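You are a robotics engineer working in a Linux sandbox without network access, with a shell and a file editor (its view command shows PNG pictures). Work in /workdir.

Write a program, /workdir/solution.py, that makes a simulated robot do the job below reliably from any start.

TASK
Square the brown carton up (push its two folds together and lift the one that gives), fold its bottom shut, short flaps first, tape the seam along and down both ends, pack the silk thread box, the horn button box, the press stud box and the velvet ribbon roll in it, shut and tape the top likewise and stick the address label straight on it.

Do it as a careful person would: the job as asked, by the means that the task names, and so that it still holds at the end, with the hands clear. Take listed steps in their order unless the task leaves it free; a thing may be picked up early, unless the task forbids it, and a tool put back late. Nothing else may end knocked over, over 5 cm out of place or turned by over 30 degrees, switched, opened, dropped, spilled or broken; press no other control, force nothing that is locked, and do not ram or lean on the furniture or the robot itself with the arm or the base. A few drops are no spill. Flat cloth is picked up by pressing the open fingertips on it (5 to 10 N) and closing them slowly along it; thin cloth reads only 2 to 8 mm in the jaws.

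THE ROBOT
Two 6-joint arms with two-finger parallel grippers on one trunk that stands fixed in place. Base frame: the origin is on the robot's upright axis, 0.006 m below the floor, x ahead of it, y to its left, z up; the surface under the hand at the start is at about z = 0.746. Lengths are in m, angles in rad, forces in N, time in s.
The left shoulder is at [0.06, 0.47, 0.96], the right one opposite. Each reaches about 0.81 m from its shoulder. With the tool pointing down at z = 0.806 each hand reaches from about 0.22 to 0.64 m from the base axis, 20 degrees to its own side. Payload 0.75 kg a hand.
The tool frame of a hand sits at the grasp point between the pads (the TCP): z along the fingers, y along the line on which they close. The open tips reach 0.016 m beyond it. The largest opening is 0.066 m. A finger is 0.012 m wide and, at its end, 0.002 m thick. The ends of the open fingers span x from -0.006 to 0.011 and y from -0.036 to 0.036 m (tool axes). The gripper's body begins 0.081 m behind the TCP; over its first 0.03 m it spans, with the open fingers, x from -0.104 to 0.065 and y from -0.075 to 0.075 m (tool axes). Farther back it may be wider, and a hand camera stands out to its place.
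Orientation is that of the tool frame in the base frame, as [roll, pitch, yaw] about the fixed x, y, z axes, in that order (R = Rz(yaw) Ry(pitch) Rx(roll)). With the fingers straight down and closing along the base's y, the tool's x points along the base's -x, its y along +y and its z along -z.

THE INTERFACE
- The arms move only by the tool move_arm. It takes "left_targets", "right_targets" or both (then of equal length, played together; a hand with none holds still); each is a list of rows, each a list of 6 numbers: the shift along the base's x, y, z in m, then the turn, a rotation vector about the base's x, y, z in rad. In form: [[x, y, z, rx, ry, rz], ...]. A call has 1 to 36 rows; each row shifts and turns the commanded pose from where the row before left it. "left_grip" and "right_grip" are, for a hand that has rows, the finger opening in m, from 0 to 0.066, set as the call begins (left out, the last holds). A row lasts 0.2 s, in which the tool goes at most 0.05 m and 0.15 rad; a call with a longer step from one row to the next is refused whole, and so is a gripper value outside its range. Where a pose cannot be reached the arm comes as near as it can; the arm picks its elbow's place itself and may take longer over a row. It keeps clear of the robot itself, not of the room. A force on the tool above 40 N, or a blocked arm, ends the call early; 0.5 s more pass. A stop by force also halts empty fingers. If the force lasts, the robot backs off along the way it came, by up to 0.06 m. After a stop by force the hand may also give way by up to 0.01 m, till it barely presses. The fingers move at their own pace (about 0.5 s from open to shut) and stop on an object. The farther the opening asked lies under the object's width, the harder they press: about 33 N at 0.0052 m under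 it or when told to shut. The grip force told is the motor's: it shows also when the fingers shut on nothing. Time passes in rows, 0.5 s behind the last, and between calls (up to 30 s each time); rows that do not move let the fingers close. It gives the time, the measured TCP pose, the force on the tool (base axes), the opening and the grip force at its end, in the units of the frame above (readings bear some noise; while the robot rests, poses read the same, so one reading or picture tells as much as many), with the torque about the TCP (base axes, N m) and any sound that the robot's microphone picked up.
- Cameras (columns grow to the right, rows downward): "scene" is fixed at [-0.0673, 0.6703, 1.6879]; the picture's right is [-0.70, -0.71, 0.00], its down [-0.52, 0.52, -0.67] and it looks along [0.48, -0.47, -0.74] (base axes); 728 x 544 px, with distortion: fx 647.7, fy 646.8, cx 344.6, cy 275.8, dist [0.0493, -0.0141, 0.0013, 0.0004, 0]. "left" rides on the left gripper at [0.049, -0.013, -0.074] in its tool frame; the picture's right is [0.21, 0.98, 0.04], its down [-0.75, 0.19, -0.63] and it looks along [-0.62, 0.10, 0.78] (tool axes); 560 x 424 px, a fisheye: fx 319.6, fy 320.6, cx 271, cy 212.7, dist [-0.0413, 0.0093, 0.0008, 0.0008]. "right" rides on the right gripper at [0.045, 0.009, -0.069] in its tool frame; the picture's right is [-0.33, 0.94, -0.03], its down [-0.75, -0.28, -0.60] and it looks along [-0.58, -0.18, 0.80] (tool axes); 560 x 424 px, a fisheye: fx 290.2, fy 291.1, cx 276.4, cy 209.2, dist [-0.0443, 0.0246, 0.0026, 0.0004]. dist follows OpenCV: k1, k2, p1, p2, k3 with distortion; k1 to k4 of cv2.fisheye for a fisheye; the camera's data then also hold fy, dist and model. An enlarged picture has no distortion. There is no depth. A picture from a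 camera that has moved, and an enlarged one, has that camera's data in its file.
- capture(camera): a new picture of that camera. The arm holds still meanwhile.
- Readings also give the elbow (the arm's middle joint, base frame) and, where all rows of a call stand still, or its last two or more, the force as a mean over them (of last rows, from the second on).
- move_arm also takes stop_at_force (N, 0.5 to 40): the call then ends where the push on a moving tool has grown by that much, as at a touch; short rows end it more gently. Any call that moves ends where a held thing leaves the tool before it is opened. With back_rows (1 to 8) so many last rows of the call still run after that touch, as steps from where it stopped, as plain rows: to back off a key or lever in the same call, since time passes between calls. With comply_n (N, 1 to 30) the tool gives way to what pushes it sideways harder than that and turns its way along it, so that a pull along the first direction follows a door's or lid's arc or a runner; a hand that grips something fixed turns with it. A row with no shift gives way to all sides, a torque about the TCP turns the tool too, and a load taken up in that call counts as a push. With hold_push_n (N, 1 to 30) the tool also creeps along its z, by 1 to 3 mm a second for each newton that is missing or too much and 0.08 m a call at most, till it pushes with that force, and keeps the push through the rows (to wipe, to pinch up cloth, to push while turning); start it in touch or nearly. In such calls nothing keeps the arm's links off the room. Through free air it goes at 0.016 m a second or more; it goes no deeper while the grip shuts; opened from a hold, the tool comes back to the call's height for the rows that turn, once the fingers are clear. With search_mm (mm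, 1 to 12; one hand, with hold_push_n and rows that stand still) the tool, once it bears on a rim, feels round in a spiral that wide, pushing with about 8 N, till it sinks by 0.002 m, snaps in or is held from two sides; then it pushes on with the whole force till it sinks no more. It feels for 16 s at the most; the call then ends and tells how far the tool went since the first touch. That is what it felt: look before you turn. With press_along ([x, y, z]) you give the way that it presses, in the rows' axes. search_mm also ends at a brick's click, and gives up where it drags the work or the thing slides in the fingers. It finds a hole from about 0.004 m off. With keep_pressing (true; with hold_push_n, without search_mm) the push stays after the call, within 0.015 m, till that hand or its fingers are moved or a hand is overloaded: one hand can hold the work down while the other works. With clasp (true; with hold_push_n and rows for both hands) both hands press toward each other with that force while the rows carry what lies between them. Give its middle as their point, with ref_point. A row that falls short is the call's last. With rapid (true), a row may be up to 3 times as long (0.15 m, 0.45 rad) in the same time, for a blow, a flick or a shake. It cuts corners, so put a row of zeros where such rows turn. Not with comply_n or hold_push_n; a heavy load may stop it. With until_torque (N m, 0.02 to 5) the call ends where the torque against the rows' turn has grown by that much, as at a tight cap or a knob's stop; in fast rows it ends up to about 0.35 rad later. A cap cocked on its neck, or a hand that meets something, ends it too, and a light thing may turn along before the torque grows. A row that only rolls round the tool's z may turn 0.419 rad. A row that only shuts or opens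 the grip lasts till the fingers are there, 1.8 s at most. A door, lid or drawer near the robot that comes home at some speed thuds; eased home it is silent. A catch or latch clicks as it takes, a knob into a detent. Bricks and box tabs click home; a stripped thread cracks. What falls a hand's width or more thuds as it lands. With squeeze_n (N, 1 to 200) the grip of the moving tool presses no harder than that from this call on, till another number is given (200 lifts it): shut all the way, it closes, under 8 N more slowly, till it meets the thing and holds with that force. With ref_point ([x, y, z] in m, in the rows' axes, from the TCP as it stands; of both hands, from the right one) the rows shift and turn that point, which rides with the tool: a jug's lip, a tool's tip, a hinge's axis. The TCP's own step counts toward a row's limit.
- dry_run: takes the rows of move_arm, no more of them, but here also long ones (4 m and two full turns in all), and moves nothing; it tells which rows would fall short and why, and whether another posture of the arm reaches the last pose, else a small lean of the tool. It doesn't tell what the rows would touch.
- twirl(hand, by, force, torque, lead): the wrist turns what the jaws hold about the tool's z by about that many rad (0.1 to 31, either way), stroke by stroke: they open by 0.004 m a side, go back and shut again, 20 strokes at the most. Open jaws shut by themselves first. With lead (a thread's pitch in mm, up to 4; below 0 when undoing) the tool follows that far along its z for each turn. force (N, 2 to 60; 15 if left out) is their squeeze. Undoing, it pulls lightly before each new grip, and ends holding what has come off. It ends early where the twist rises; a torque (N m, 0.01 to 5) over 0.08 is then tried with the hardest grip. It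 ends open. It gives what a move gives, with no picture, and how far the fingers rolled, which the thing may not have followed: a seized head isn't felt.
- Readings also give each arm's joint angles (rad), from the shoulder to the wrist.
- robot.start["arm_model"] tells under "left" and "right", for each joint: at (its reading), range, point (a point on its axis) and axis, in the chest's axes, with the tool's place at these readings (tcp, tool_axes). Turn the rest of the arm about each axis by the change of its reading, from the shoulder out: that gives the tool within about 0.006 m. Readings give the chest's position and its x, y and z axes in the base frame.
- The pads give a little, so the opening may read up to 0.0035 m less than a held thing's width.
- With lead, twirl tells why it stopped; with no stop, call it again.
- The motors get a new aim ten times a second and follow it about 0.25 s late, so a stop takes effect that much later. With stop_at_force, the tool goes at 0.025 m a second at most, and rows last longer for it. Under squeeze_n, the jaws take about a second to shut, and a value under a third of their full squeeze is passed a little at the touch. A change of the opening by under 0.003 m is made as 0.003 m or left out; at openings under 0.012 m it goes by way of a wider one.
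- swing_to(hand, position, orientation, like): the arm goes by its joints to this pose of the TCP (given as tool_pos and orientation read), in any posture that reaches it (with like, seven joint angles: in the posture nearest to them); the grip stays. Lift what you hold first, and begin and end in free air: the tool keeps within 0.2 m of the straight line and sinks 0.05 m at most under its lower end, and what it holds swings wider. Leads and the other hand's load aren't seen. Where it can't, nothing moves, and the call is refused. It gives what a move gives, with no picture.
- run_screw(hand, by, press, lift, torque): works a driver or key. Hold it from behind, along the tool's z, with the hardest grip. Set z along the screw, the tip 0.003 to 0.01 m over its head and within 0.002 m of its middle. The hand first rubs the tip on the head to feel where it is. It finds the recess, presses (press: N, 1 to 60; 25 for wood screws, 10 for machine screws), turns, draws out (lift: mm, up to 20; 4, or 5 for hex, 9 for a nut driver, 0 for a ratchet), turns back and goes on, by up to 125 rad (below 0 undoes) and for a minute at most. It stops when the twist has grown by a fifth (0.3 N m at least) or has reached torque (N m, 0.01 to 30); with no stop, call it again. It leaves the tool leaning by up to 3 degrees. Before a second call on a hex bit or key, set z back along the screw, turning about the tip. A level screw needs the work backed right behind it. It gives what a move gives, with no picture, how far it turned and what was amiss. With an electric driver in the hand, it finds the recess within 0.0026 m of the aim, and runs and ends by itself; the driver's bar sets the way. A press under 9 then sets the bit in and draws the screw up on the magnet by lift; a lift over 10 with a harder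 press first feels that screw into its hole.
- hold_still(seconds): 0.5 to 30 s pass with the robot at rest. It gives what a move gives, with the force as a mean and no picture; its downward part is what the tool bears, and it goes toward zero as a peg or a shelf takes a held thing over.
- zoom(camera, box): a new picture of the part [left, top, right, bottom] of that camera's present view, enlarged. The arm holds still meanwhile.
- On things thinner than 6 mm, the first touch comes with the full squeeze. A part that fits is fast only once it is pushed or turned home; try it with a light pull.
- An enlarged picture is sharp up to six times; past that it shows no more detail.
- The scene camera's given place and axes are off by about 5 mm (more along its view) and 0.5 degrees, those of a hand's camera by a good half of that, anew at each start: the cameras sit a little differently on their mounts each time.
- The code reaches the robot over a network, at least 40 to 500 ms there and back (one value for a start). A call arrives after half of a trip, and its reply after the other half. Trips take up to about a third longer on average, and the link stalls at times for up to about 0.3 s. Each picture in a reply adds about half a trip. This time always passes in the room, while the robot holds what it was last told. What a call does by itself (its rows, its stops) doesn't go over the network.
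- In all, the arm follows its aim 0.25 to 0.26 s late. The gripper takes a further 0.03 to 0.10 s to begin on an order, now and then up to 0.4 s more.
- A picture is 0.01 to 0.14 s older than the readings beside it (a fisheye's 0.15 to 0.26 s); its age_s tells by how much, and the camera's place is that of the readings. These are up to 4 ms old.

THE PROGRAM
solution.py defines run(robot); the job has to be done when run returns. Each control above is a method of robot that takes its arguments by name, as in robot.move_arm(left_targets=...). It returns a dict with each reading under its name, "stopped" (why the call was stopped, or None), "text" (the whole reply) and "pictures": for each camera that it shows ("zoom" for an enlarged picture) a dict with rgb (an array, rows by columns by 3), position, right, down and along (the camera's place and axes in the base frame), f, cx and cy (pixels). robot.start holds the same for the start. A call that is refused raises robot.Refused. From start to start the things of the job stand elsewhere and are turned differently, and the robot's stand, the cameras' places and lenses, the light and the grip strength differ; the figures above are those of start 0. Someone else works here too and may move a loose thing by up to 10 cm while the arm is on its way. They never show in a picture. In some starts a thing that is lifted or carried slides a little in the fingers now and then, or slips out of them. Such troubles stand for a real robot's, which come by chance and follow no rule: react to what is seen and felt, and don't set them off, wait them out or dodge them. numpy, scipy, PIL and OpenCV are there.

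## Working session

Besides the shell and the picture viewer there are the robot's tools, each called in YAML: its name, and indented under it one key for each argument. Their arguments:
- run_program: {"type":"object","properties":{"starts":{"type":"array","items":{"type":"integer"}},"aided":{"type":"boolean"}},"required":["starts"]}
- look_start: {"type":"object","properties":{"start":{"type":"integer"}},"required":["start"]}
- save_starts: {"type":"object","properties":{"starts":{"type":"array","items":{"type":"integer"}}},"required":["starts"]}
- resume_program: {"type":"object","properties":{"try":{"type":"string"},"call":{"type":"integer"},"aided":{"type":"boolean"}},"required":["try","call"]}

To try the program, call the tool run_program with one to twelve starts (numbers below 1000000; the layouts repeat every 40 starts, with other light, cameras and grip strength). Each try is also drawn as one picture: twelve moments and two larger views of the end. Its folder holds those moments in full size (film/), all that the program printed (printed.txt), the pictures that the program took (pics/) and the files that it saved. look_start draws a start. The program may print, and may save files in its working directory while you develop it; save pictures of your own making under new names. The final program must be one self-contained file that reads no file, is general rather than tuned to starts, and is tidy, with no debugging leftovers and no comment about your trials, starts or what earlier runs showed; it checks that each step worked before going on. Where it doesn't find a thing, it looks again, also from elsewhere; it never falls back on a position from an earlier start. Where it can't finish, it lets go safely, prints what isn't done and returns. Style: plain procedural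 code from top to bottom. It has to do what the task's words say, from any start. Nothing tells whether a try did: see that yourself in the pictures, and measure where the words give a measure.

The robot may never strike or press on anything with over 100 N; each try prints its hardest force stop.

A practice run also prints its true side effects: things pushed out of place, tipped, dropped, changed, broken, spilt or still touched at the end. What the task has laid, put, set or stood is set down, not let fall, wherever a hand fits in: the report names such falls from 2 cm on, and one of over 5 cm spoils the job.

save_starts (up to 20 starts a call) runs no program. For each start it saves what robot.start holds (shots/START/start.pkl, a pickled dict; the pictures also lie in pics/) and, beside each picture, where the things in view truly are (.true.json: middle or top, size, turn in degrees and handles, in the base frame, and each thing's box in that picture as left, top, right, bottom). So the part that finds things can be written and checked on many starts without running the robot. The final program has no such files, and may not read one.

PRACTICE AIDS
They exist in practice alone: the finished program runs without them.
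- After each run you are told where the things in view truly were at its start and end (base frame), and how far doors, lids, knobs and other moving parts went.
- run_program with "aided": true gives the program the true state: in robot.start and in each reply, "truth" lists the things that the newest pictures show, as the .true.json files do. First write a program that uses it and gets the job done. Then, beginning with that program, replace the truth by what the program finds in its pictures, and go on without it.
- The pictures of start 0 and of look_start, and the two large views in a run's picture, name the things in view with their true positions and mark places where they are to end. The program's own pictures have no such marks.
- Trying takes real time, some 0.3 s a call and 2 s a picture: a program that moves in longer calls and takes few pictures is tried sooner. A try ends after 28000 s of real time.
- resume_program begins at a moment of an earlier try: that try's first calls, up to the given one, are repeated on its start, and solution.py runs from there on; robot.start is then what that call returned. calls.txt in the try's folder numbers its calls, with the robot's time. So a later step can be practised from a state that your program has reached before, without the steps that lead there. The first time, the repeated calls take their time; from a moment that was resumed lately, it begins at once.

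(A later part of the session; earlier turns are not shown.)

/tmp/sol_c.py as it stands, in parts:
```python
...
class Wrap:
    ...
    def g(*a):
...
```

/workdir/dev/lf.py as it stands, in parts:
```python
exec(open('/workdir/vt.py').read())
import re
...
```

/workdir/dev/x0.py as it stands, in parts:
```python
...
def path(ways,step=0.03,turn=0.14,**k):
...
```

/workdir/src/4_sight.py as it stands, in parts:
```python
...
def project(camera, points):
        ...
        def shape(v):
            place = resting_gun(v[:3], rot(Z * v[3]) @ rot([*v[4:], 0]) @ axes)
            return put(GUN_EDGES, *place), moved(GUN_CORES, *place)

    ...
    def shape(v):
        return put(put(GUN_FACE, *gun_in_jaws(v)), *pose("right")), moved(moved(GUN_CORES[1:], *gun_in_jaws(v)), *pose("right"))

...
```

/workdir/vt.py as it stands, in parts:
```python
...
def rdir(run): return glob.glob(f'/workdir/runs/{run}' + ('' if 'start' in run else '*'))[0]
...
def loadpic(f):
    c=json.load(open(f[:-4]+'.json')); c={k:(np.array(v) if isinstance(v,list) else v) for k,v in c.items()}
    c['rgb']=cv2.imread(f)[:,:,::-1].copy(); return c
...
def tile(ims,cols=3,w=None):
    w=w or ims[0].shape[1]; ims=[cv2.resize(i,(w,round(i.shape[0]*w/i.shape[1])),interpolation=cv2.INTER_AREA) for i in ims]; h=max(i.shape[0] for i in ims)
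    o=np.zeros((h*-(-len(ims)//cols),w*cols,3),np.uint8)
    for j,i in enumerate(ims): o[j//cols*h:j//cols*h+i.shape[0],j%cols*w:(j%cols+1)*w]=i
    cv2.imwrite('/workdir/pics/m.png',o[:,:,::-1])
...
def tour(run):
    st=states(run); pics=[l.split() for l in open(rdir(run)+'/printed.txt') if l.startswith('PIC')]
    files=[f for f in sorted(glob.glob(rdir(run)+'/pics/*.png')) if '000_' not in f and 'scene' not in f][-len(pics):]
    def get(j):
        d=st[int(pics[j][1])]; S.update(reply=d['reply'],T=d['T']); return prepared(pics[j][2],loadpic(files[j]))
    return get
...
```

run_program:
  starts: [30,31,32,33,34,35,36,37,38,39]

```text
start 30: the program ran to its end; ended at 1695 s after 757 calls; force stops 0; side effects: none; picture: runs/121_start30/film.png
truly, at the start (base frame, m): brown carton middle [0.473, -0.049, 0.752], turned -78.0 degrees; silk thread box middle [0.312, 0.091, 0.767], turned 96.0 degrees; brown carton inside top [0.43, -0.059, 0.829], turned -78.0 degrees; horn button box middle [0.287, 0.213, 0.766], turned -80.0 degrees; press stud box middle [0.361, 0.221, 0.764], turned 114.0 degrees; velvet ribbon roll middle [0.385, 0.085, 0.764], turned 160.0 degrees; address label middle [0.499, 0.186, 0.825], turned -78.0 degrees; label feeder middle [0.524, 0.192, 0.788], turned -78.0 degrees; brown carton left wall middle [0.467, -0.02, 0.759], turned to 2.0 degrees (shut 90.0, open 0.0); brown carton left bottom flap middle [0.384, -0.038, 0.759], turned to 0.0 degrees (shut 90.0, open 0.0); brown carton left top flap middle [0.55, -0.002, 0.759], turned to 0.0 degrees (shut 90.0, open 0.0); brown carton front bottom flap middle [0.387, -0.068, 0.752], turned to 0.0 degrees (shut 90.0, open 0.0); brown carton front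 top flap middle [0.56, -0.031, 0.752], turned to 0.0 degrees (shut 90.0, open 0.0); brown carton back bottom flap middle [0.418, -0.215, 0.761], turned to 0.0 degrees (shut 90.0, open 0.0); brown carton right bottom flap middle [0.429, -0.243, 0.755], turned to -0.0 degrees (shut 90.0, open 0.0); black project board middle [0.484, -0.124, 0.744], turned -78.0 degrees
truly, at the end (base frame, m): brown carton middle [0.462, -0.113, 0.803], turned -51.0 degrees; address label middle [0.393, -0.146, 0.855], turned -141.0 degrees; brown carton right top flap middle [0.446, -0.214, 0.849], turned to 90.0 degrees (shut 90.0, open 0.0); brown carton right wall middle [0.47, -0.244, 0.803], turned to 90.3 degrees (shut 90.0, open 0.0); red tape gun middle [0.56, -0.43, 0.779], turned 23.0 degrees; brown carton back top flap middle [0.372, -0.185, 0.853], turned to 90.2 degrees (shut 90.0, open 0.0); brown carton back wall middle [0.343, -0.209, 0.803], turned to 89.7 degrees (shut 90.0, open 0.0); brown carton back bottom flap middle [0.372, -0.185, 0.752], turned to 90.0 degrees (shut 90.0, open 0.0); brown carton front top flap middle [0.433, -0.137, 0.853], turned to 90.3 degrees (shut 90.0, open 0.0); brown carton left top flap middle [0.359, -0.108, 0.849], turned to 90.0 degrees (shut 90.0, open 0.0); brown carton left wall middle [0.335, -0.078, 0.803], turned to 90.3 degrees (shut 90.0, open 0.0); black project board middle [0.484, -0.124, 0.744], turned -78.0 degrees
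truly, parts that move: brown carton left wall turns from 90 (shut) to 0 (open) degrees: 2 at the start, 2 to 135 on the way, 90.3 at the end; brown carton left bottom flap turns from 90 (shut) to 0 (open) degrees: 0 at the start, 0 to 138.1 on the way, 89.7 at the end; brown carton left top flap turns from 90 (shut) to 0 (open) degrees: 0 at the start, -46.1 to 139.4 on the way, 90 at the end; brown carton front bottom flap turns from 90 (shut) to 0 (open) degrees: 0 at the start, -0.8 to 90.3 on the way, 90 at the end; brown carton front top flap turns from 90 (shut) to 0 (open) degrees: 0 at the start, -61.8 to 90.3 on the way, 90.3 at the end; brown carton back bottom flap turns from 90 (shut) to 0 (open) degrees: 0 at the start, -1.7 to 90.3 on the way, 90 at the end; brown carton right bottom flap turns from 90 (shut) to 0 (open) degrees: -0 at the start, -0.5 to 104.8 on the way, 89.7 at the end; brown carton back wall turns from 90 (shut) to 0 (open) degrees: 178 at the start, 45 to 178 on the way, 89.7 at the end

start 31: the program ran to its end; ended at 1834 s after 785 calls; force stops 0; side effects: none; picture: runs/121_start31/film.png
truly, at the start (base frame, m): silk thread box middle [0.343, -0.046, 0.777], turned -139.0 degrees; brown carton inside top [0.415, -0.2, 0.84], turned -97.0 degrees; horn button box middle [0.414, 0.081, 0.776], turned 90.0 degrees; press stud box middle [0.451, 0.136, 0.774], turned -13.0 degrees; velvet ribbon roll middle [0.461, -0.03, 0.775], turned -127.0 degrees; address label middle [0.562, 0.008, 0.837], turned -97.0 degrees; brown carton back bottom flap middle [0.352, -0.343, 0.772], turned to 0.0 degrees (shut 90.0, open 0.0); brown carton back wall middle [0.44, -0.354, 0.772], turned to 178.0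 degrees (shut 90.0, open 0.0); brown carton right bottom flap middle [0.352, -0.373, 0.766], turned to -0.0 degrees (shut 90.0, open 0.0); brown carton right wall middle [0.436, -0.384, 0.766], turned to 2.0 degrees (shut 90.0, open 0.0); black project board middle [0.444, -0.279, 0.755], turned -97.0 degrees; brown carton back top flap middle [0.528, -0.366, 0.772], turned to 0.0 degrees (shut 90.0, open 0.0); brown carton front bottom flap middle [0.371, -0.194, 0.763], turned to 0.0 degrees (shut 90.0, open 0.0); brown carton right top flap middle [0.52, -0.395, 0.766], turned to -0.0 degrees (shut 90.0, open 0.0); brown carton left bottom flap middle [0.379, -0.165, 0.77], turned to 0.0 degrees (shut 90.0, open 0.0); brown carton left wall middle [0.463, -0.176, 0.77], turned to 2.0 degrees (shut 90.0, open 0.0)
truly, at the end (base frame, m): brown carton middle [0.464, -0.141, 0.814], turned -52.0 degrees; brown carton inside top [0.403, -0.188, 0.769], turned -52.0 degrees; address label middle [0.393, -0.175, 0.866], turned -142.0 degrees; red tape gun middle [0.415, -0.599, 0.79], turned 3.0 degrees; brown carton back wall middle [0.342, -0.235, 0.814], turned to 90.2 degrees (shut 90.0, open 0.0); brown carton back top flap middle [0.372, -0.212, 0.864], turned to 90.3 degrees (shut 90.0, open 0.0); brown carton right top flap middle [0.445, -0.243, 0.861], turned to 89.9 degrees (shut 90.0, open 0.0); brown carton right wall middle [0.468, -0.273, 0.814], turned to 89.8 degrees (shut 90.0, open 0.0); black project board middle [0.445, -0.279, 0.755], turned -97.0 degrees; brown carton back bottom flap middle [0.372, -0.212, 0.763], turned to 90.0 degrees (shut 90.0, open 0.0); brown carton front top flap middle [0.433, -0.165, 0.864], turned to 90.3 degrees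 (shut 90.0, open 0.0); brown carton left top flap middle [0.361, -0.134, 0.861], turned to 90.0 degrees (shut 90.0, open 0.0)
truly, parts that move: brown carton back bottom flap turns from 90 (shut) to 0 (open) degrees: 0 at the start, -1.8 to 90.3 on the way, 90 at the end; brown carton back wall turns from 90 (shut) to 0 (open) degrees: 178 at the start, 45 to 178 on the way, 90.2 at the end; brown carton right bottom flap turns from 90 (shut) to 0 (open) degrees: -0 at the start, -0.2 to 103.7 on the way, 89.7 at the end; brown carton right wall turns from 90 (shut) to 0 (open) degrees: 2 at the start, 2 to 135 on the way, 89.8 at the end; brown carton back top flap turns from 90 (shut) to 0 (open) degrees: 0 at the start, -63.9 to 90.3 on the way, 90.3 at the end; brown carton front bottom flap turns from 90 (shut) to 0 (open) degrees: 0 at the start, 0 to 90.3 on the way, 90 at the end; brown carton right top flap turns from 90 (shut) to 0 (open) degrees: -0 at the start, -58.4 to 108.3 on the way, 89.9 at the end; brown carton left bottom flap turns from 90 (shut) to 0 (open) degrees: 0 at the start, 0 to 140.1 on the way, 89.7 at the end

start 32: the program ran to its end; ended at 1872 s after 764 calls; force stops 0; side effects: none; picture: runs/121_start32/film.png
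truly, at the start (base frame, m): brown carton middle [0.477, -0.073, 0.748], turned -83.0 degrees; silk thread box middle [0.314, 0.112, 0.762], turned 94.0 degrees; brown carton inside top [0.433, -0.079, 0.825], turned -83.0 degrees; horn button box middle [0.31, 0.212, 0.761], turned 63.0 degrees; press stud box middle [0.461, 0.245, 0.759], turned 9.0 degrees; velvet ribbon roll middle [0.416, 0.141, 0.761], turned 32.0 degrees; address label middle [0.525, 0.159, 0.822], turned -83.0 degrees; brown carton left bottom flap middle [0.389, -0.053, 0.755], turned to 0.0 degrees (shut 90.0, open 0.0); brown carton front bottom flap middle [0.389, -0.084, 0.748], turned to 0.0 degrees (shut 90.0, open 0.0); brown carton left wall middle [0.474, -0.043, 0.755], turned to 2.0 degrees (shut 90.0, open 0.0); brown carton back bottom flap middle [0.407, -0.233, 0.758], turned to 0.0 degrees (shut 90.0, open 0.0); black project board middle [0.481, -0.148, 0.741], turned -83.0 degrees; brown carton back wall middle [0.495, -0.222, 0.758], turned to 178.0 degrees (shut 90.0, open 0.0); brown carton left top flap middle [0.558, -0.033, 0.755], turned to 0.0 degrees (shut 90.0, open 0.0); brown carton front top flap middle [0.565, -0.063, 0.748], turned to 0.0 degrees (shut 90.0, open 0.0); label feeder middle [0.55, 0.162, 0.784], turned -83.0 degrees
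truly, at the end (base frame, m): brown carton middle [0.464, -0.118, 0.799], turned -51.0 degrees; address label middle [0.393, -0.153, 0.852], turned -142.0 degrees; red tape gun middle [0.529, -0.465, 0.776], turned 17.0 degrees; brown carton right top flap middle [0.447, -0.218, 0.846], turned to 90.0 degrees (shut 90.0, open 0.0); brown carton back wall middle [0.343, -0.212, 0.799], turned to 89.3 degrees (shut 90.0, open 0.0); brown carton right wall middle [0.47, -0.249, 0.799], turned to 90.7 degrees (shut 90.0, open 0.0); brown carton back top flap middle [0.373, -0.188, 0.85], turned to 90.3 degrees (shut 90.0, open 0.0); brown carton back bottom flap middle [0.373, -0.188, 0.748], turned to 90.0 degrees (shut 90.0, open 0.0); brown carton front top flap middle [0.434, -0.142, 0.85], turned to 90.3 degrees (shut 90.0, open 0.0); brown carton left top flap middle [0.36, -0.112, 0.846], turned to 90.0 degrees (shut 90.0, open 0.0); black project board middle [0.481, -0.148, 0.741], turned -83.0 degrees; brown carton left wall middle [0.337, -0.081, 0.799], turned to 90.7 degrees (shut 90.0, open 0.0)
truly, parts that move: brown carton left bottom flap turns from 90 (shut) to 0 (open) degrees: 0 at the start, 0 to 141 on the way, 89.7 at the end; brown carton front bottom flap turns from 90 (shut) to 0 (open) degrees: 0 at the start, -0.1 to 90.3 on the way, 90 at the end; brown carton left wall turns from 90 (shut) to 0 (open) degrees: 2 at the start, 2 to 135 on the way, 90.7 at the end; brown carton back bottom flap turns from 90 (shut) to 0 (open) degrees: 0 at the start, -1.7 to 90.3 on the way, 90 at the end; brown carton back wall turns from 90 (shut) to 0 (open) degrees: 178 at the start, 45 to 178 on the way, 89.3 at the end; brown carton left top flap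 turns from 90 (shut) to 0 (open) degrees: 0 at the start, -45 to 141.1 on the way, 90 at the end; brown carton front top flap turns from 90 (shut) to 0 (open) degrees: 0 at the start, -62.8 to 90.3 on the way, 90.3 at the end; brown carton back top flap turns from 90 (shut) to 0 (open) degrees: 0 at the start, -56.5 to 90.3 on the way, 90.3 at the end
Trouble: stopped in row 1 (right hand): the held thing left the tool; the commanded pose is now the measured one

start 33: the program ran to its end; ended at 1710 s after 737 calls; force stops 0; side effects: none; picture: runs/121_start33/film.png
truly, at the start (base frame, m): brown carton middle [0.455, -0.115, 0.758], turned -77.0 degrees; silk thread box middle [0.301, 0.074, 0.773], turned 100.0 degrees; brown carton inside top [0.411, -0.124, 0.835], turned -77.0 degrees; horn button box middle [0.306, 0.175, 0.772], turned 96.0 degrees; press stud box middle [0.403, 0.219, 0.77], turned -71.0 degrees; velvet ribbon roll middle [0.388, 0.02, 0.771], turned -71.0 degrees; address label middle [0.507, 0.116, 0.831], turned -83.0 degrees; brown carton back bottom flap middle [0.401, -0.28, 0.767], turned to 0.0 degrees (shut 90.0, open 0.0); brown carton back wall middle [0.488, -0.261, 0.767], turned to 178.0 degrees (shut 90.0, open 0.0); black project board middle [0.462, -0.191, 0.75], turned -83.0 degrees; brown carton front bottom flap middle [0.368, -0.134, 0.758], turned to 0.0 degrees (shut 90.0, open 0.0); brown carton left bottom flap middle [0.365, -0.104, 0.764], turned to 0.0 degrees (shut 90.0, open 0.0); brown carton back top flap middle [0.574, -0.241, 0.767], turned to 0.0 degrees (shut 90.0, open 0.0); brown carton left wall middle [0.448, -0.085, 0.764], turned to 2.0 degrees (shut 90.0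, open 0.0); label feeder middle [0.533, 0.119, 0.794], turned -83.0 degrees; brown carton front top flap middle [0.542, -0.095, 0.758], turned to 0.0 degrees (shut 90.0, open 0.0)
truly, at the end (base frame, m): brown carton middle [0.467, -0.127, 0.809], turned -52.0 degrees; brown carton inside top [0.407, -0.174, 0.764], turned -52.0 degrees; address label middle [0.396, -0.16, 0.861], turned -142.0 degrees; red tape gun middle [0.511, -0.505, 0.785], turned 17.0 degrees; brown carton back wall middle [0.346, -0.221, 0.809], turned to 89.7 degrees (shut 90.0, open 0.0); brown carton right top flap middle [0.449, -0.228, 0.855], turned to 90.0 degrees (shut 90.0, open 0.0); brown carton back top flap middle [0.376, -0.197, 0.859], turned to 90.2 degrees (shut 90.0, open 0.0); brown carton right wall middle [0.472, -0.258, 0.809], turned to 90.3 degrees (shut 90.0, open 0.0); brown carton back bottom flap middle [0.376, -0.197, 0.758], turned to 90.0 degrees (shut 90.0, open 0.0); brown carton front top flap middle [0.437, -0.15, 0.859], turned to 90.3 degrees (shut 90.0, open 0.0); brown carton left top flap middle [0.364, -0.12, 0.855], turned to 90.0 degrees (shut 90.0, open 0.0); black project board middle [0.462, -0.191, 0.75], turned -83.0 degrees; brown carton left wall middle [0.34, -0.09, 0.809], turned to 90.3 degrees (shut 90.0, open 0.0)
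truly, parts that move: brown carton back bottom flap turns from 90 (shut) to 0 (open) degrees: 0 at the start, -1.7 to 90.3 on the way, 90 at the end; brown carton back wall turns from 90 (shut) to 0 (open) degrees: 178 at the start, 45 to 178 on the way, 89.7 at the end; brown carton front bottom flap turns from 90 (shut) to 0 (open) degrees: 0 at the start, 0 to 90.3 on the way, 90 at the end; brown carton left bottom flap turns from 90 (shut) to 0 (open) degrees: 0 at the start, 0 to 140.3 on the way, 89.7 at the end; brown carton back top flap turns from 90 (shut) to 0 (open) degrees: 0 at the start, -63.6 to 90.3 on the way, 90.2 at the end; brown carton left wall turns from 90 (shut) to 0 (open) degrees: 2 at the start, 2 to 135 on the way, 90.3 at the end; brown carton front top flap turns from 90 (shut) to 0 (open) degrees: 0 at the start, -55.9 to 90.3 on the way, 90.3 at the end; brown carton left top flap turns from 90 (shut) to 0 (open) degrees: 0 at the start, -45.9 to 139 on the way, 90 at the end

start 34: the program ran to its end; ended at 1860 s after 830 calls; force stops 0; side effects: none; picture: runs/121_start34/film.png
truly, at the start (base frame, m): brown carton middle [0.464, -0.242, 0.757], turned -101.0 degrees; silk thread box middle [0.369, -0.02, 0.771], turned -148.0 degrees; brown carton inside top [0.42, -0.233, 0.834], turned -101.0 degrees; horn button box middle [0.388, 0.101, 0.77], turned -64.0 degrees; press stud box middle [0.479, 0.116, 0.768], turned 12.0 degrees; velvet ribbon roll middle [0.462, -0.075, 0.769], turned 170.0 degrees; address label middle [0.582, -0.036, 0.831], turned -101.0 degrees; brown carton front bottom flap middle [0.377, -0.224, 0.757], turned to 0.0 degrees (shut 90.0, open 0.0); brown carton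 left bottom flap middle [0.386, -0.196, 0.764], turned to 0.0 degrees (shut 90.0, open 0.0); brown carton back bottom flap middle [0.347, -0.371, 0.767], turned to 0.0 degrees (shut 90.0, open 0.0); brown carton left wall middle [0.47, -0.212, 0.764], turned to 2.0 degrees (shut 90.0, open 0.0); black project board middle [0.444, -0.314, 0.75], turned -101.0 degrees; brown carton back wall middle [0.434, -0.389, 0.767], turned to 178.0 degrees (shut 90.0, open 0.0); brown carton left top flap middle [0.553, -0.229, 0.764], turned to 0.0 degrees (shut 90.0, open 0.0); brown carton front top flap middle [0.551, -0.26, 0.757], turned to 0.0 degrees (shut 90.0, open 0.0); brown carton back top flap middle [0.521, -0.406, 0.767], turned to 0.0 degrees (shut 90.0, open 0.0)
truly, at the end (base frame, m): brown carton middle [0.461, -0.122, 0.808], turned -51.0 degrees; address label middle [0.393, -0.153, 0.861], turned -140.0 degrees; red tape gun middle [0.393, -0.628, 0.785], turned 6.0 degrees; brown carton back wall middle [0.341, -0.218, 0.808], turned to 89.8 degrees (shut 90.0, open 0.0); black project board middle [0.444, -0.314, 0.75], turned -101.0 degrees; brown carton back top flap middle [0.371, -0.194, 0.859], turned to 90.2 degrees (shut 90.0, open 0.0); brown carton right top flap middle [0.444, -0.223, 0.855], turned to 90.0 degrees (shut 90.0, open 0.0); brown carton right wall middle [0.468, -0.253, 0.808], turned to 90.2 degrees (shut 90.0, open 0.0); brown carton back bottom flap middle [0.371, -0.194, 0.757], turned to 90.0 degrees (shut 90.0, open 0.0)
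truly, parts that move: brown carton front bottom flap turns from 90 (shut) to 0 (open) degrees: 0 at the start, -0.4 to 90.3 on the way, 90 at the end; brown carton left bottom flap turns from 90 (shut) to 0 (open) degrees: 0 at the start, 0 to 138.2 on the way, 89.7 at the end; brown carton back bottom flap turns from 90 (shut) to 0 (open) degrees: 0 at the start, -1.7 to 90.3 on the way, 90 at the end; brown carton left wall turns from 90 (shut) to 0 (open) degrees: 2 at the start, 2 to 135 on the way, 90.2 at the end; brown carton back wall turns from 90 (shut) to 0 (open) degrees: 178 at the start, 45 to 178 on the way, 89.8 at the end; brown carton left top flap turns from 90 (shut) to 0 (open) degrees: 0 at the start, -45.4 to 138.2 on the way, 90 at the end; brown carton front top flap turns from 90 (shut) to 0 (open) degrees: 0 at the start, -62.2 to 90.3 on the way, 90.3 at the end; brown carton back top flap turns from 90 (shut) to 0 (open) degrees: 0 at the start, -64 to 90.3 on the way, 90.2 at the end

start 35: the program ran to its end; ended at 1865 s after 785 calls; force stops 0; side effects: none; picture: runs/121_start35/film.png
truly, at the start (base frame, m): brown carton middle [0.436, -0.01, 0.757], turned -84.0 degrees; silk thread box middle [0.282, 0.171, 0.77], turned 92.0 degrees; brown carton inside top [0.392, -0.014, 0.834], turned -84.0 degrees; horn button box middle [0.34, 0.327, 0.77], turned 11.0 degrees; press stud box middle [0.421, 0.315, 0.768], turned -164.0 degrees; velvet ribbon roll middle [0.388, 0.15, 0.77], turned -97.0 degrees; address label middle [0.488, 0.222, 0.831], turned -84.0 degrees; brown carton left bottom flap middle [0.349, 0.012, 0.764], turned to 0.0 degrees (shut 90.0, open 0.0); brown carton front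 bottom flap middle [0.348, -0.019, 0.757], turned to 0.0 degrees (shut 90.0, open 0.0); brown carton left wall middle [0.433, 0.02, 0.764], turned to 2.0 degrees (shut 90.0, open 0.0); black project board middle [0.439, -0.085, 0.749], turned -84.0 degrees; brown carton back bottom flap middle [0.363, -0.168, 0.766], turned to 0.0 degrees (shut 90.0, open 0.0); brown carton left top flap middle [0.518, 0.029, 0.764], turned to 0.0 degrees (shut 90.0, open 0.0); brown carton front top flap middle [0.524, -0.001, 0.757], turned to 0.0 degrees (shut 90.0, open 0.0); brown carton back wall middle [0.451, -0.159, 0.766], turned to 178.0 degrees (shut 90.0, open 0.0); brown carton right bottom flap middle [0.37, -0.198, 0.76], turned to -0.0 degrees (shut 90.0, open 0.0)
truly, at the end (base frame, m): brown carton middle [0.458, -0.067, 0.808], turned -52.0 degrees; press stud box middle [0.396, -0.171, 0.775], turned -51.0 degrees; address label middle [0.385, -0.097, 0.86], turned -142.0 degrees; red tape gun middle [0.48, -0.402, 0.784], turned 16.0 degrees; brown carton back wall middle [0.338, -0.162, 0.808], turned to 90.4 degrees (shut 90.0, open 0.0); brown carton back top flap middle [0.368, -0.138, 0.858], turned to 90.3 degrees (shut 90.0, open 0.0); brown carton right top flap middle [0.44, -0.169, 0.855], turned to 90.0 degrees (shut 90.0, open 0.0); brown carton right wall middle [0.464, -0.199, 0.808], turned to 89.6 degrees (shut 90.0, open 0.0); brown carton back bottom flap middle [0.368, -0.138, 0.757], turned to 90.0 degrees (shut 90.0, open 0.0); brown carton front top flap middle [0.428, -0.09, 0.858], turned to 90.3 degrees (shut 90.0, open 0.0); brown carton left top flap middle [0.356, -0.06, 0.855], turned to 90.0 degrees (shut 90.0, open 0.0); black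 project board middle [0.439, -0.085, 0.749], turned -84.0 degrees; brown carton left wall middle [0.332, -0.03, 0.808], turned to 89.6 degrees (shut 90.0, open 0.0)
truly, parts that move: brown carton left bottom flap turns from 90 (shut) to 0 (open) degrees: 0 at the start, 0 to 139.6 on the way, 89.7 at the end; brown carton front bottom flap turns from 90 (shut) to 0 (open) degrees: 0 at the start, 0 to 90.3 on the way, 90 at the end; brown carton left wall turns from 90 (shut) to 0 (open) degrees: 2 at the start, 2 to 135 on the way, 89.6 at the end; brown carton back bottom flap turns from 90 (shut) to 0 (open) degrees: 0 at the start, -1.7 to 90.3 on the way, 90 at the end; brown carton left top flap turns from 90 (shut) to 0 (open) degrees: 0 at the start, -46.5 to 141 on the way, 90 at the end; brown carton front top flap turns from 90 (shut) to 0 (open) degrees: 0 at the start, -62 to 90.3 on the way, 90.3 at the end; brown carton back wall turns from 90 (shut) to 0 (open) degrees: 178 at the start, 45 to 178 on the way, 90.4 at the end; brown carton right bottom flap turns from 90 (shut) to 0 (open) degrees: -0 at the start, -0 to 104.5 on the way, 89.7 at the end
Trouble: there is no room to turn the carton over

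start 36: the program ran to its end; ended at 1784 s after 775 calls; force stops 0; side effects: none; picture: runs/121_start36/film.png
truly, at the start (base frame, m): brown carton middle [0.428, -0.121, 0.761], turned -102.0 degrees; silk thread box middle [0.335, 0.093, 0.775], turned 78.0 degrees; brown carton inside top [0.385, -0.112, 0.837], turned -102.0 degrees; horn button box middle [0.385, 0.164, 0.774], turned -24.0 degrees; press stud box middle [0.543, 0.203, 0.772], turned 140.0 degrees; velvet ribbon roll middle [0.437, 0.026, 0.773], turned 161.0 degrees; address label middle [0.548, 0.084, 0.834], turned -102.0 degrees; brown carton front bottom flap middle [0.342, -0.103, 0.761], turned to 0.0 degrees (shut 90.0, open 0.0); brown carton left bottom flap middle [0.352, -0.074, 0.767], turned to 0.0 degrees (shut 90.0, open 0.0); brown carton back bottom flap middle [0.311, -0.249, 0.77], turned to 0.0 degrees (shut 90.0, open 0.0); brown carton left wall middle [0.435, -0.091, 0.767], turned to 2.0 degrees (shut 90.0, open 0.0); black project board middle [0.408, -0.193, 0.753], turned -102.0 degrees; brown carton back wall middle [0.398, -0.268, 0.77], turned to 178.0 degrees (shut 90.0, open 0.0); brown carton left top flap middle [0.518, -0.109, 0.767], turned to 0.0 degrees (shut 90.0, open 0.0); brown carton front top flap middle [0.515, -0.139, 0.761], turned to 0.0 degrees (shut 90.0, open 0.0); brown carton back top flap middle [0.485, -0.286, 0.77], turned to 0.0 degrees (shut 90.0, open 0.0)
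truly, at the end (base frame, m): brown carton middle [0.458, -0.128, 0.811], turned -53.0 degrees; address label middle [0.391, -0.158, 0.864], turned -142.0 degrees; red tape gun middle [0.354, -0.508, 0.788], turned -1.0 degrees; brown carton back wall middle [0.336, -0.222, 0.811], turned to 90.4 degrees (shut 90.0, open 0.0); brown carton right wall middle [0.462, -0.26, 0.811], turned to 89.6 degrees (shut 90.0, open 0.0); brown carton back top flap middle [0.367, -0.199, 0.862], turned to 90.2 degrees (shut 90.0, open 0.0); brown carton back bottom flap middle [0.367, -0.199, 0.761], turned to 90.0 degrees (shut 90.0, open 0.0); black project board middle [0.408, -0.193, 0.753], turned -102.0 degrees; brown carton front top flap middle [0.428, -0.151, 0.862], turned to 90.3 degrees (shut 90.0, open 0.0); brown carton left top flap middle [0.356, -0.12, 0.858], turned to 90.0 degrees (shut 90.0, open 0.0); brown carton left wall middle [0.332, -0.09, 0.811], turned to 89.6 degrees (shut 90.0, open 0.0)
truly, parts that move: brown carton front bottom flap turns from 90 (shut) to 0 (open) degrees: 0 at the start, 0 to 90.3 on the way, 90 at the end; brown carton left bottom flap turns from 90 (shut) to 0 (open) degrees: 0 at the start, 0 to 142.9 on the way, 89.7 at the end; brown carton back bottom flap turns from 90 (shut) to 0 (open) degrees: 0 at the start, -1.8 to 90.3 on the way, 90 at the end; brown carton left wall turns from 90 (shut) to 0 (open) degrees: 2 at the start, 2 to 135 on the way, 89.6 at the end; brown carton back wall turns from 90 (shut) to 0 (open) degrees: 178 at the start, 45 to 178 on the way, 90.4 at the end; brown carton left top flap turns from 90 (shut) to 0 (open) degrees: 0 at the start, -48.5 to 140.8 on the way, 90 at the end; brown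 carton front top flap turns from 90 (shut) to 0 (open) degrees: 0 at the start, -55.4 to 90.3 on the way, 90.3 at the end; brown carton back top flap turns from 90 (shut) to 0 (open) degrees: 0 at the start, -63.8 to 90.3 on the way, 90.2 at the end

start 37: the program ran to its end; ended at 1628 s after 729 calls; force stops 0; side effects: none; picture: runs/121_start37/film.png
truly, at the start (base frame, m): brown carton middle [0.483, -0.055, 0.747], turned -79.0 degrees; silk thread box middle [0.322, 0.058, 0.761], turned -178.0 degrees; brown carton inside top [0.439, -0.063, 0.823], turned -79.0 degrees; horn button box middle [0.289, 0.237, 0.76], turned 5.0 degrees; press stud box middle [0.383, 0.301, 0.754], turned 8.0 degrees; velvet ribbon roll middle [0.31, 0.121, 0.76], turned -28.0 degrees; address label middle [0.514, 0.18, 0.82], turned -79.0 degrees; label feeder middle [0.54, 0.185, 0.782], turned -79.0 degrees; brown carton left bottom flap middle [0.394, -0.041, 0.753], turned to 0.0 degrees (shut 90.0, open 0.0); brown carton front bottom flap middle [0.395, -0.072, 0.747], turned to 0.0 degrees (shut 90.0, open 0.0); brown carton left wall middle [0.477, -0.025, 0.753], turned to 2.0 degrees (shut 90.0, open 0.0); brown carton back bottom flap middle [0.423, -0.219, 0.756], turned to 0.0 degrees (shut 90.0, open 0.0); black project board middle [0.492, -0.13, 0.739], turned -79.0 degrees; brown carton left top flap middle [0.561, -0.01, 0.753], turned to 0.0 degrees (shut 90.0, open 0.0); brown carton right bottom flap middle [0.433, -0.248, 0.749], turned to -0.0 degrees (shut 90.0, open 0.0); brown carton back wall middle [0.511, -0.202, 0.756], turned to 178.0 degrees (shut 90.0, open 0.0)
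truly, at the end (base frame, m): brown carton middle [0.48, -0.12, 0.797], turned -55.0 degrees; address label middle [0.407, -0.144, 0.85], turned -145.0 degrees; brown carton right top flap middle [0.456, -0.22, 0.844], turned to 90.0 degrees (shut 90.0, open 0.0); brown carton right wall middle [0.478, -0.251, 0.797], turned to 90.4 degrees (shut 90.0, open 0.0); red tape gun middle [0.56, -0.44, 0.774], turned 21.0 degrees; brown carton back top flap middle [0.385, -0.185, 0.848], turned to 90.2 degrees (shut 90.0, open 0.0); brown carton back wall middle [0.353, -0.207, 0.797], turned to 89.7 degrees (shut 90.0, open 0.0); brown carton back bottom flap middle [0.385, -0.185, 0.747], turned to 90.0 degrees (shut 90.0, open 0.0); brown carton front top flap middle [0.448, -0.142, 0.848], turned to 90.3 degrees (shut 90.0, open 0.0); brown carton left top flap middle [0.377, -0.108, 0.844], turned to 90.0 degrees (shut 90.0, open 0.0); black project board middle [0.492, -0.129, 0.739], turned -79.0 degrees; brown carton left wall middle [0.355, -0.076, 0.797], turned to 90.4 degrees (shut 90.0, open 0.0)
truly, parts that move: brown carton left bottom flap turns from 90 (shut) to 0 (open) degrees: 0 at the start, -0.4 to 141.2 on the way, 89.7 at the end; brown carton front bottom flap turns from 90 (shut) to 0 (open) degrees: 0 at the start, -2.9 to 90.4 on the way, 90 at the end; brown carton left wall turns from 90 (shut) to 0 (open) degrees: 2 at the start, 2 to 135 on the way, 90.4 at the end; brown carton back bottom flap turns from 90 (shut) to 0 (open) degrees: 0 at the start, -2.8 to 90.3 on the way, 90 at the end; brown carton left top flap turns from 90 (shut) to 0 (open) degrees: 0 at the start, -47.7 to 140.1 on the way, 90 at the end; brown carton right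 bottom flap turns from 90 (shut) to 0 (open) degrees: -0 at the start, -0 to 107.7 on the way, 89.7 at the end; brown carton back wall turns from 90 (shut) to 0 (open) degrees: 178 at the start, 45 to 178 on the way, 89.7 at the end; brown carton right wall turns from 90 (shut) to 0 (open) degrees: 2 at the start, 2 to 135 on the way, 90.4 at the end

start 38: the program ran to its end; ended at 1655 s after 771 calls; force stops 0; side effects: none; picture: runs/121_start38/film.png
truly, at the start (base frame, m): brown carton middle [0.424, -0.122, 0.753], turned -99.0 degrees; silk thread box middle [0.32, 0.086, 0.768], turned 81.0 degrees; brown carton inside top [0.38, -0.115, 0.83], turned -99.0 degrees; horn button box middle [0.366, 0.232, 0.767], turned -112.0 degrees; press stud box middle [0.476, 0.188, 0.765], turned -11.0 degrees; velvet ribbon roll middle [0.435, 0.083, 0.766], turned -20.0 degrees; address label middle [0.533, 0.088, 0.827], turned -99.0 degrees; brown carton left bottom flap middle [0.345, -0.079, 0.76], turned to 0.0 degrees (shut 90.0, open 0.0); brown carton front bottom flap middle [0.336, -0.109, 0.753], turned to 0.0 degrees (shut 90.0, open 0.0); label feeder middle [0.559, 0.084, 0.789], turned -99.0 degrees; brown carton back bottom flap middle [0.313, -0.257, 0.762], turned to 0.0 degrees (shut 90.0, open 0.0); brown carton left wall middle [0.429, -0.093, 0.76], turned to 2.0 degrees (shut 90.0, open 0.0); black project board middle [0.408, -0.196, 0.745], turned -99.0 degrees; brown carton right bottom flap middle [0.312, -0.287, 0.756], turned to -0.0 degrees (shut 90.0, open 0.0); brown carton back wall middle [0.401, -0.27, 0.762], turned to 178.0 degrees (shut 90.0, open 0.0); brown carton right wall middle [0.396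, -0.3, 0.756], turned to 2.0 degrees (shut 90.0, open 0.0)
truly, at the end (base frame, m): brown carton middle [0.476, -0.116, 0.804], turned -53.0 degrees; address label middle [0.401, -0.148, 0.856], turned -143.0 degrees; red tape gun middle [0.366, -0.515, 0.78], turned 1.0 degrees; brown carton back wall middle [0.353, -0.208, 0.804], turned to 89.8 degrees (shut 90.0, open 0.0); brown carton right wall middle [0.479, -0.247, 0.804], turned to 90.2 degrees (shut 90.0, open 0.0); brown carton right top flap middle [0.456, -0.216, 0.851], turned to 90.0 degrees (shut 90.0, open 0.0); brown carton back top flap middle [0.383, -0.185, 0.854], turned to 90.3 degrees (shut 90.0, open 0.0); brown carton right bottom flap middle [0.456, -0.216, 0.757], turned to 89.7 degrees (shut 90.0, open 0.0); black project board middle [0.408, -0.196, 0.745], turned -99.0 degrees; brown carton back bottom flap middle [0.383, -0.185, 0.753], turned to 90.0 degrees (shut 90.0, open 0.0); brown carton front top flap middle [0.445, -0.139, 0.854], turned to 90.3 degrees (shut 90.0, open 0.0); brown carton left top flap middle [0.373, -0.107, 0.851], turned to 90.0 degrees (shut 90.0, open 0.0)
truly, parts that move: brown carton left bottom flap turns from 90 (shut) to 0 (open) degrees: 0 at the start, 0 to 143.1 on the way, 89.7 at the end; brown carton front bottom flap turns from 90 (shut) to 0 (open) degrees: 0 at the start, -0.9 to 90.3 on the way, 90 at the end; brown carton back bottom flap turns from 90 (shut) to 0 (open) degrees: 0 at the start, -3.3 to 90.3 on the way, 90 at the end; brown carton left wall turns from 90 (shut) to 0 (open) degrees: 2 at the start, 2 to 135 on the way, 90.2 at the end; brown carton right bottom flap turns from 90 (shut) to 0 (open) degrees: -0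 at the start, -0.9 to 107.4 on the way, 89.7 at the end; brown carton back wall turns from 90 (shut) to 0 (open) degrees: 178 at the start, 45 to 178 on the way, 89.8 at the end; brown carton right wall turns from 90 (shut) to 0 (open) degrees: 2 at the start, 2 to 135 on the way, 90.2 at the end; brown carton back top flap turns from 90 (shut) to 0 (open) degrees: 0 at the start, -65.2 to 90.3 on the way, 90.3 at the end
Trouble: stopped in row 6 (left hand): the held thing left the tool; the commanded pose is now the measured one

start 39: the program ran to its end; ended at 1861 s after 770 calls; force stops 0; side effects: none; picture: runs/121_start39/film.png
truly, at the start (base frame, m): brown carton middle [0.461, -0.169, 0.762], turned -100.0 degrees; silk thread box middle [0.361, 0.071, 0.777], turned 108.0 degrees; brown carton inside top [0.417, -0.161, 0.838], turned -100.0 degrees; horn button box middle [0.378, 0.175, 0.776], turned -153.0 degrees; press stud box middle [0.569, 0.145, 0.774], turned -9.0 degrees; velvet ribbon roll middle [0.438, 0.016, 0.775], turned -2.0 degrees; address label middle [0.575, 0.039, 0.835], turned -100.0 degrees; brown carton front bottom flap middle [0.373, -0.153, 0.762], turned to 0.0 degrees (shut 90.0, open 0.0); brown carton left bottom flap middle [0.382, -0.124, 0.768], turned to 0.0 degrees (shut 90.0, open 0.0); brown carton back bottom flap middle [0.346, -0.3, 0.771], turned to 0.0 degrees (shut 90.0, open 0.0); brown carton left wall middle [0.466, -0.139, 0.768], turned to 2.0 degrees (shut 90.0, open 0.0); brown carton back wall middle [0.434, -0.316, 0.771], turned to 178.0 degrees (shut 90.0, open 0.0); black project board middle [0.442, -0.242, 0.754], turned -100.0 degrees; brown carton right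 bottom flap middle [0.345, -0.331, 0.764], turned to -0.0 degrees (shut 90.0, open 0.0); brown carton right wall middle [0.428, -0.346, 0.764], turned to 2.0 degrees (shut 90.0, open 0.0); brown carton left top flap middle [0.55, -0.154, 0.768], turned to 0.0 degrees (shut 90.0, open 0.0)
truly, at the end (base frame, m): brown carton middle [0.454, -0.127, 0.812], turned -53.0 degrees; brown carton inside top [0.392, -0.173, 0.768], turned -53.0 degrees; address label middle [0.38, -0.156, 0.865], turned -143.0 degrees; red tape gun middle [0.409, -0.557, 0.789], turned 0.0 degrees; brown carton back wall middle [0.33, -0.219, 0.812], turned to 89.8 degrees (shut 90.0, open 0.0); brown carton back top flap middle [0.361, -0.196, 0.863], turned to 90.3 degrees (shut 90.0, open 0.0); brown carton right top flap middle [0.433, -0.228, 0.859], turned to 90.0 degrees (shut 90.0, open 0.0); brown carton right wall middle [0.456, -0.259, 0.812], turned to 90.2 degrees (shut 90.0, open 0.0); brown carton back bottom flap middle [0.361, -0.196, 0.762], turned to 90.0 degrees (shut 90.0, open 0.0); black project board middle [0.442, -0.241, 0.754], turned -100.0 degrees; brown carton front top flap middle [0.423, -0.15, 0.863], turned to 90.3 degrees (shut 90.0, open 0.0); brown carton left top flap middle [0.351, -0.118, 0.859], turned to 90.0 degrees (shut 90.0, open 0.0)
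truly, parts that move: brown carton front bottom flap turns from 90 (shut) to 0 (open) degrees: 0 at the start, -0.5 to 90.3 on the way, 90 at the end; brown carton left bottom flap turns from 90 (shut) to 0 (open) degrees: 0 at the start, -0.5 to 138.7 on the way, 89.7 at the end; brown carton back bottom flap turns from 90 (shut) to 0 (open) degrees: 0 at the start, -1.8 to 90.3 on the way, 90 at the end; brown carton left wall turns from 90 (shut) to 0 (open) degrees: 2 at the start, 2 to 135 on the way, 90.2 at the end; brown carton back wall turns from 90 (shut) to 0 (open) degrees: 178 at the start, 45 to 178 on the way, 89.8 at the end; brown carton right bottom flap turns from 90 (shut) to 0 (open) degrees: -0 at the start, -0 to 104.2 on the way, 89.7 at the end; brown carton right wall turns from 90 (shut) to 0 (open) degrees: 2 at the start, 2 to 135 on the way, 90.2 at the end; brown carton left top flap turns from 90 (shut) to 0 (open) degrees: 0 at the start, -46.8 to 138.6 on the way, 90 at the end
Trouble: stopped in row 6 (left hand): the held thing left the tool; the commanded pose is now the measured one
```

```bash
cd /workdir && md5sum solution.py runs/121_start30/solution.py && for s in 30 31 32 33 34 35 36 37 38 39; do echo "$s: $(ls runs/121_start$s/pics/*zoom.png | wc -l) zooms; $(grep -v '^ *$' runs/121_start$s/printed.txt | cut -c1-70 | tr '\n' ';')"; done; cat mont.py; awk '{print $1,$2,$4}' runs/121_start30/calls.txt | sed -n 225,400p | awk '{printf "%s:%s ", $1, substr($3,1,1)}'; echo; ls runs/121_start30/pics | grep png | tail -12 | tr '\n' ' '; cat runs/121_start30/pics/$(ls runs/121_start30/pics | grep zoom.json | tail -1) | tr -d ' \n' | cut -c1-500
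```

```text
f933092bf114117b3325908c615be41b  solution.py
f933092bf114117b3325908c615be41b  runs/121_start30/solution.py
30: 68 zooms; 
31: 71 zooms; 
32: 70 zooms; Trouble: stopped in row 1 (right hand): the held thing left the tool; ;
33: 67 zooms; 
34: 74 zooms; 
35: 61 zooms; Trouble: there is no room to turn the carton over;
36: 71 zooms; 
37: 59 zooms; 
38: 61 zooms; Trouble: stopped in row 6 (left hand): the held thing left the tool; t;
39: 59 zooms; Trouble: stopped in row 6 (left hand): the held thing left the tool; t;
import sys
from PIL import Image, ImageDraw
import os
def mont(files,out,cols=3,w=None):
    ims=[Image.open(f).convert('RGB') for f in files]
    if w: ims=[i.resize((w,int(i.height*w/i.width)),Image.LANCZOS) for i in ims]
    W=max(i.width for i in ims);H=max(i.height for i in ims)
    rows=(len(ims)+cols-1)//cols
    m=Image.new('RGB',(W*cols,H*rows))
    d=ImageDraw.Draw(m)
    for k,i in enumerate(ims):
        m.paste(i,((k%cols)*W,(k//cols)*H)); d.text(((k%cols)*W+3,(k//cols)*H+3),os.path.basename(files[k])[:-4],fill=(255,255,0))
    m.save(out)
if __name__=='__main__':
    mont(sys.argv[3:],'/workdir/pics/m.png',int(sys.argv[1]),int(sys.argv[2]) or None)
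225:m 226:m 227:m 228:m 229:h 230:c 231:c 232:z 233:m 234:m 235:m 236:m 237:m 238:h 239:m 240:m 241:m 242:m 243:m 244:h 245:c 246:c 247:z 248:m 249:m 250:h 251:c 252:c 253:z 254:m 255:m 256:m 257:m 258:h 259:m 260:m 261:m 262:h 263:c 264:c 265:z 266:m 267:s 268:m 269:m 270:m 271:m 272:m 273:h 274:m 275:m 276:m 277:m 278:h 279:m 280:m 281:m 282:m 283:m 284:m 285:m 286:m 287:m 288:m 289:s 290:m 291:m 292:m 293:m 294:m 295:h 296:c 297:c 298:z 299:m 300:h 301:c 302:c 303:z 304:m 305:m 306:m 307:m 308:m 309:m 310:m 311:h 312:c 313:z 314:m 315:m 316:m 317:m 318:m 319:m 320:m 321:m 322:m 323:m 324:m 325:m 326:m 327:m 328:m 329:m 330:m 331:m 332:m 333:m 334:m 335:m 336:m 337:m 338:m 339:m 340:m 341:m 342:m 343:h 344:c 345:m 346:m 347:m 348:m 349:m 350:m 351:m 352:h 353:c 354:c 355:z 356:m 357:h 358:c 359:c 360:z 361:m 362:h 363:c 364:c 365:z 366:m 367:h 368:c 369:c 370:m 371:m 372:h 373:c 374:c 375:z 376:m 377:m 378:m 379:m 380:m 381:m 382:m 383:m 384:m 385:h 386:c 387:c 388:z 389:m 390:m 391:m 392:m 393:m 394:m 395:m 396:m 397:m 398:h 399:c 400:c 
781_zoom.png 789_right.png 790_zoom.png 806_left.png 807_right.png 808_zoom.png 810_left.png 811_right.png 812_zoom.png 815_left.png 816_right.png 817_zoom.png {"position":[0.169,-0.6901,1.4775],"right":[0.9527,-0.3038,0.0],"down":[-0.2077,-0.6514,-0.7297],"along":[0.2217,0.6952,-0.6837],"f":1121.0,"cx":95.4,"cy":111.3,"age_s":0.108}
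```

```bash
cd /workdir && cat > dev/verify.py <<'EOF'
exec(open('/workdir/vt.py').read())
def groups(run):
    calls=[l.split() for l in open(rdir(run)+'/calls.txt')]
    pc=[int(c[0]) for c in calls if c[-1] in('capture','zoom')]
    files=[f for f in sorted(glob.glob(rdir(run)+'/pics/*.png'),key=lambda f:int(os.path.basename(f).split('_')[0])) if '/000_' not in f]
    m=list(zip(pc[::-1],files[::-1]))[::-1]; G=[]
    for c,f in m:
        if G and G[-1]['last']==c-1: G[-1]['last']=c
        else: G.append({'last':c})
        G[-1][f[:-4].split('_')[-1]]=f
    return G
def crop(f,p,half=0.17,n=230):
    c=loadpic(f); c['axes']=np.column_stack([c[a] for a in('right','down','along')]); u=project(c,np.array(p)); h=half*c['f']/np.linalg.norm(p-c['position'])
    s=n/2/h; return cv2.warpAffine((255*(c['rgb']/255.)**0.8).astype(np.uint8),np.array([[s,0,n/2-s*u[0]],[0,s,n/2-s*u[1]]]),(n,n),flags=cv2.INTER_CUBIC)
ims=[]
for a in sys.argv[2:]:
    run=f'{sys.argv[1]}_start{a}'; G=groups(run); P=np.array([0.4,-0.165,0.85])
    R=[i for i,g in enumerate(G) if g['last']>150 and 'zoom' in g and 'left' not in g]
    print(a,[G[i]['last'] for i in R])
    b,t=R[1],R[-1]
    row=[crop(G[b+2]['zoom'],P+Z*.06),crop(G[b+2]['left'],P+Z*.06),crop(G[b+3]['right'],P+Z*.06),crop(G[R[-2]-4]['right'],P-Z*.04),
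         crop(G[t+2]['left'],P),crop(G[t+3]['right'],P),crop([g for g in G if 'zoom' in g and np.linalg.norm((lambda c:project(dict(c,axes=np.column_stack([c[a] for a in('right','down','along')])),P)-np.array(c['rgb'].shape[1::-1])/2)(loadpic(g['zoom'])))<200][-1]['zoom'],P)]
    for im,n in zip(row,('bottom','bottom L','bottom R','packed','top L','top R','end')): cv2.putText(im,f'{a} {n}',(3,14),0,0.45,(255,255,0),1)
    ims+=row
tile(ims,7)
EOF
python3 dev/verify.py 121 30 31 32 33 34; cp pics/m.png pics/m1.png; python3 dev/verify.py 121 35 36 37 38 39; cp pics/m.png pics/m2.png
```

```text
30 [313, 654, 690, 730]
31 [308, 342, 679, 713, 756]
32 [281, 317, 654, 689, 735]
33 [289, 323, 636, 669, 710]
34 [313, 347, 728, 761, 802]
35 [289, 681, 757]
36 [305, 338, 651, 684, 728]
37 [271, 628, 701]
38 [284, 656, 729]
39 [304, 673, 742]
```

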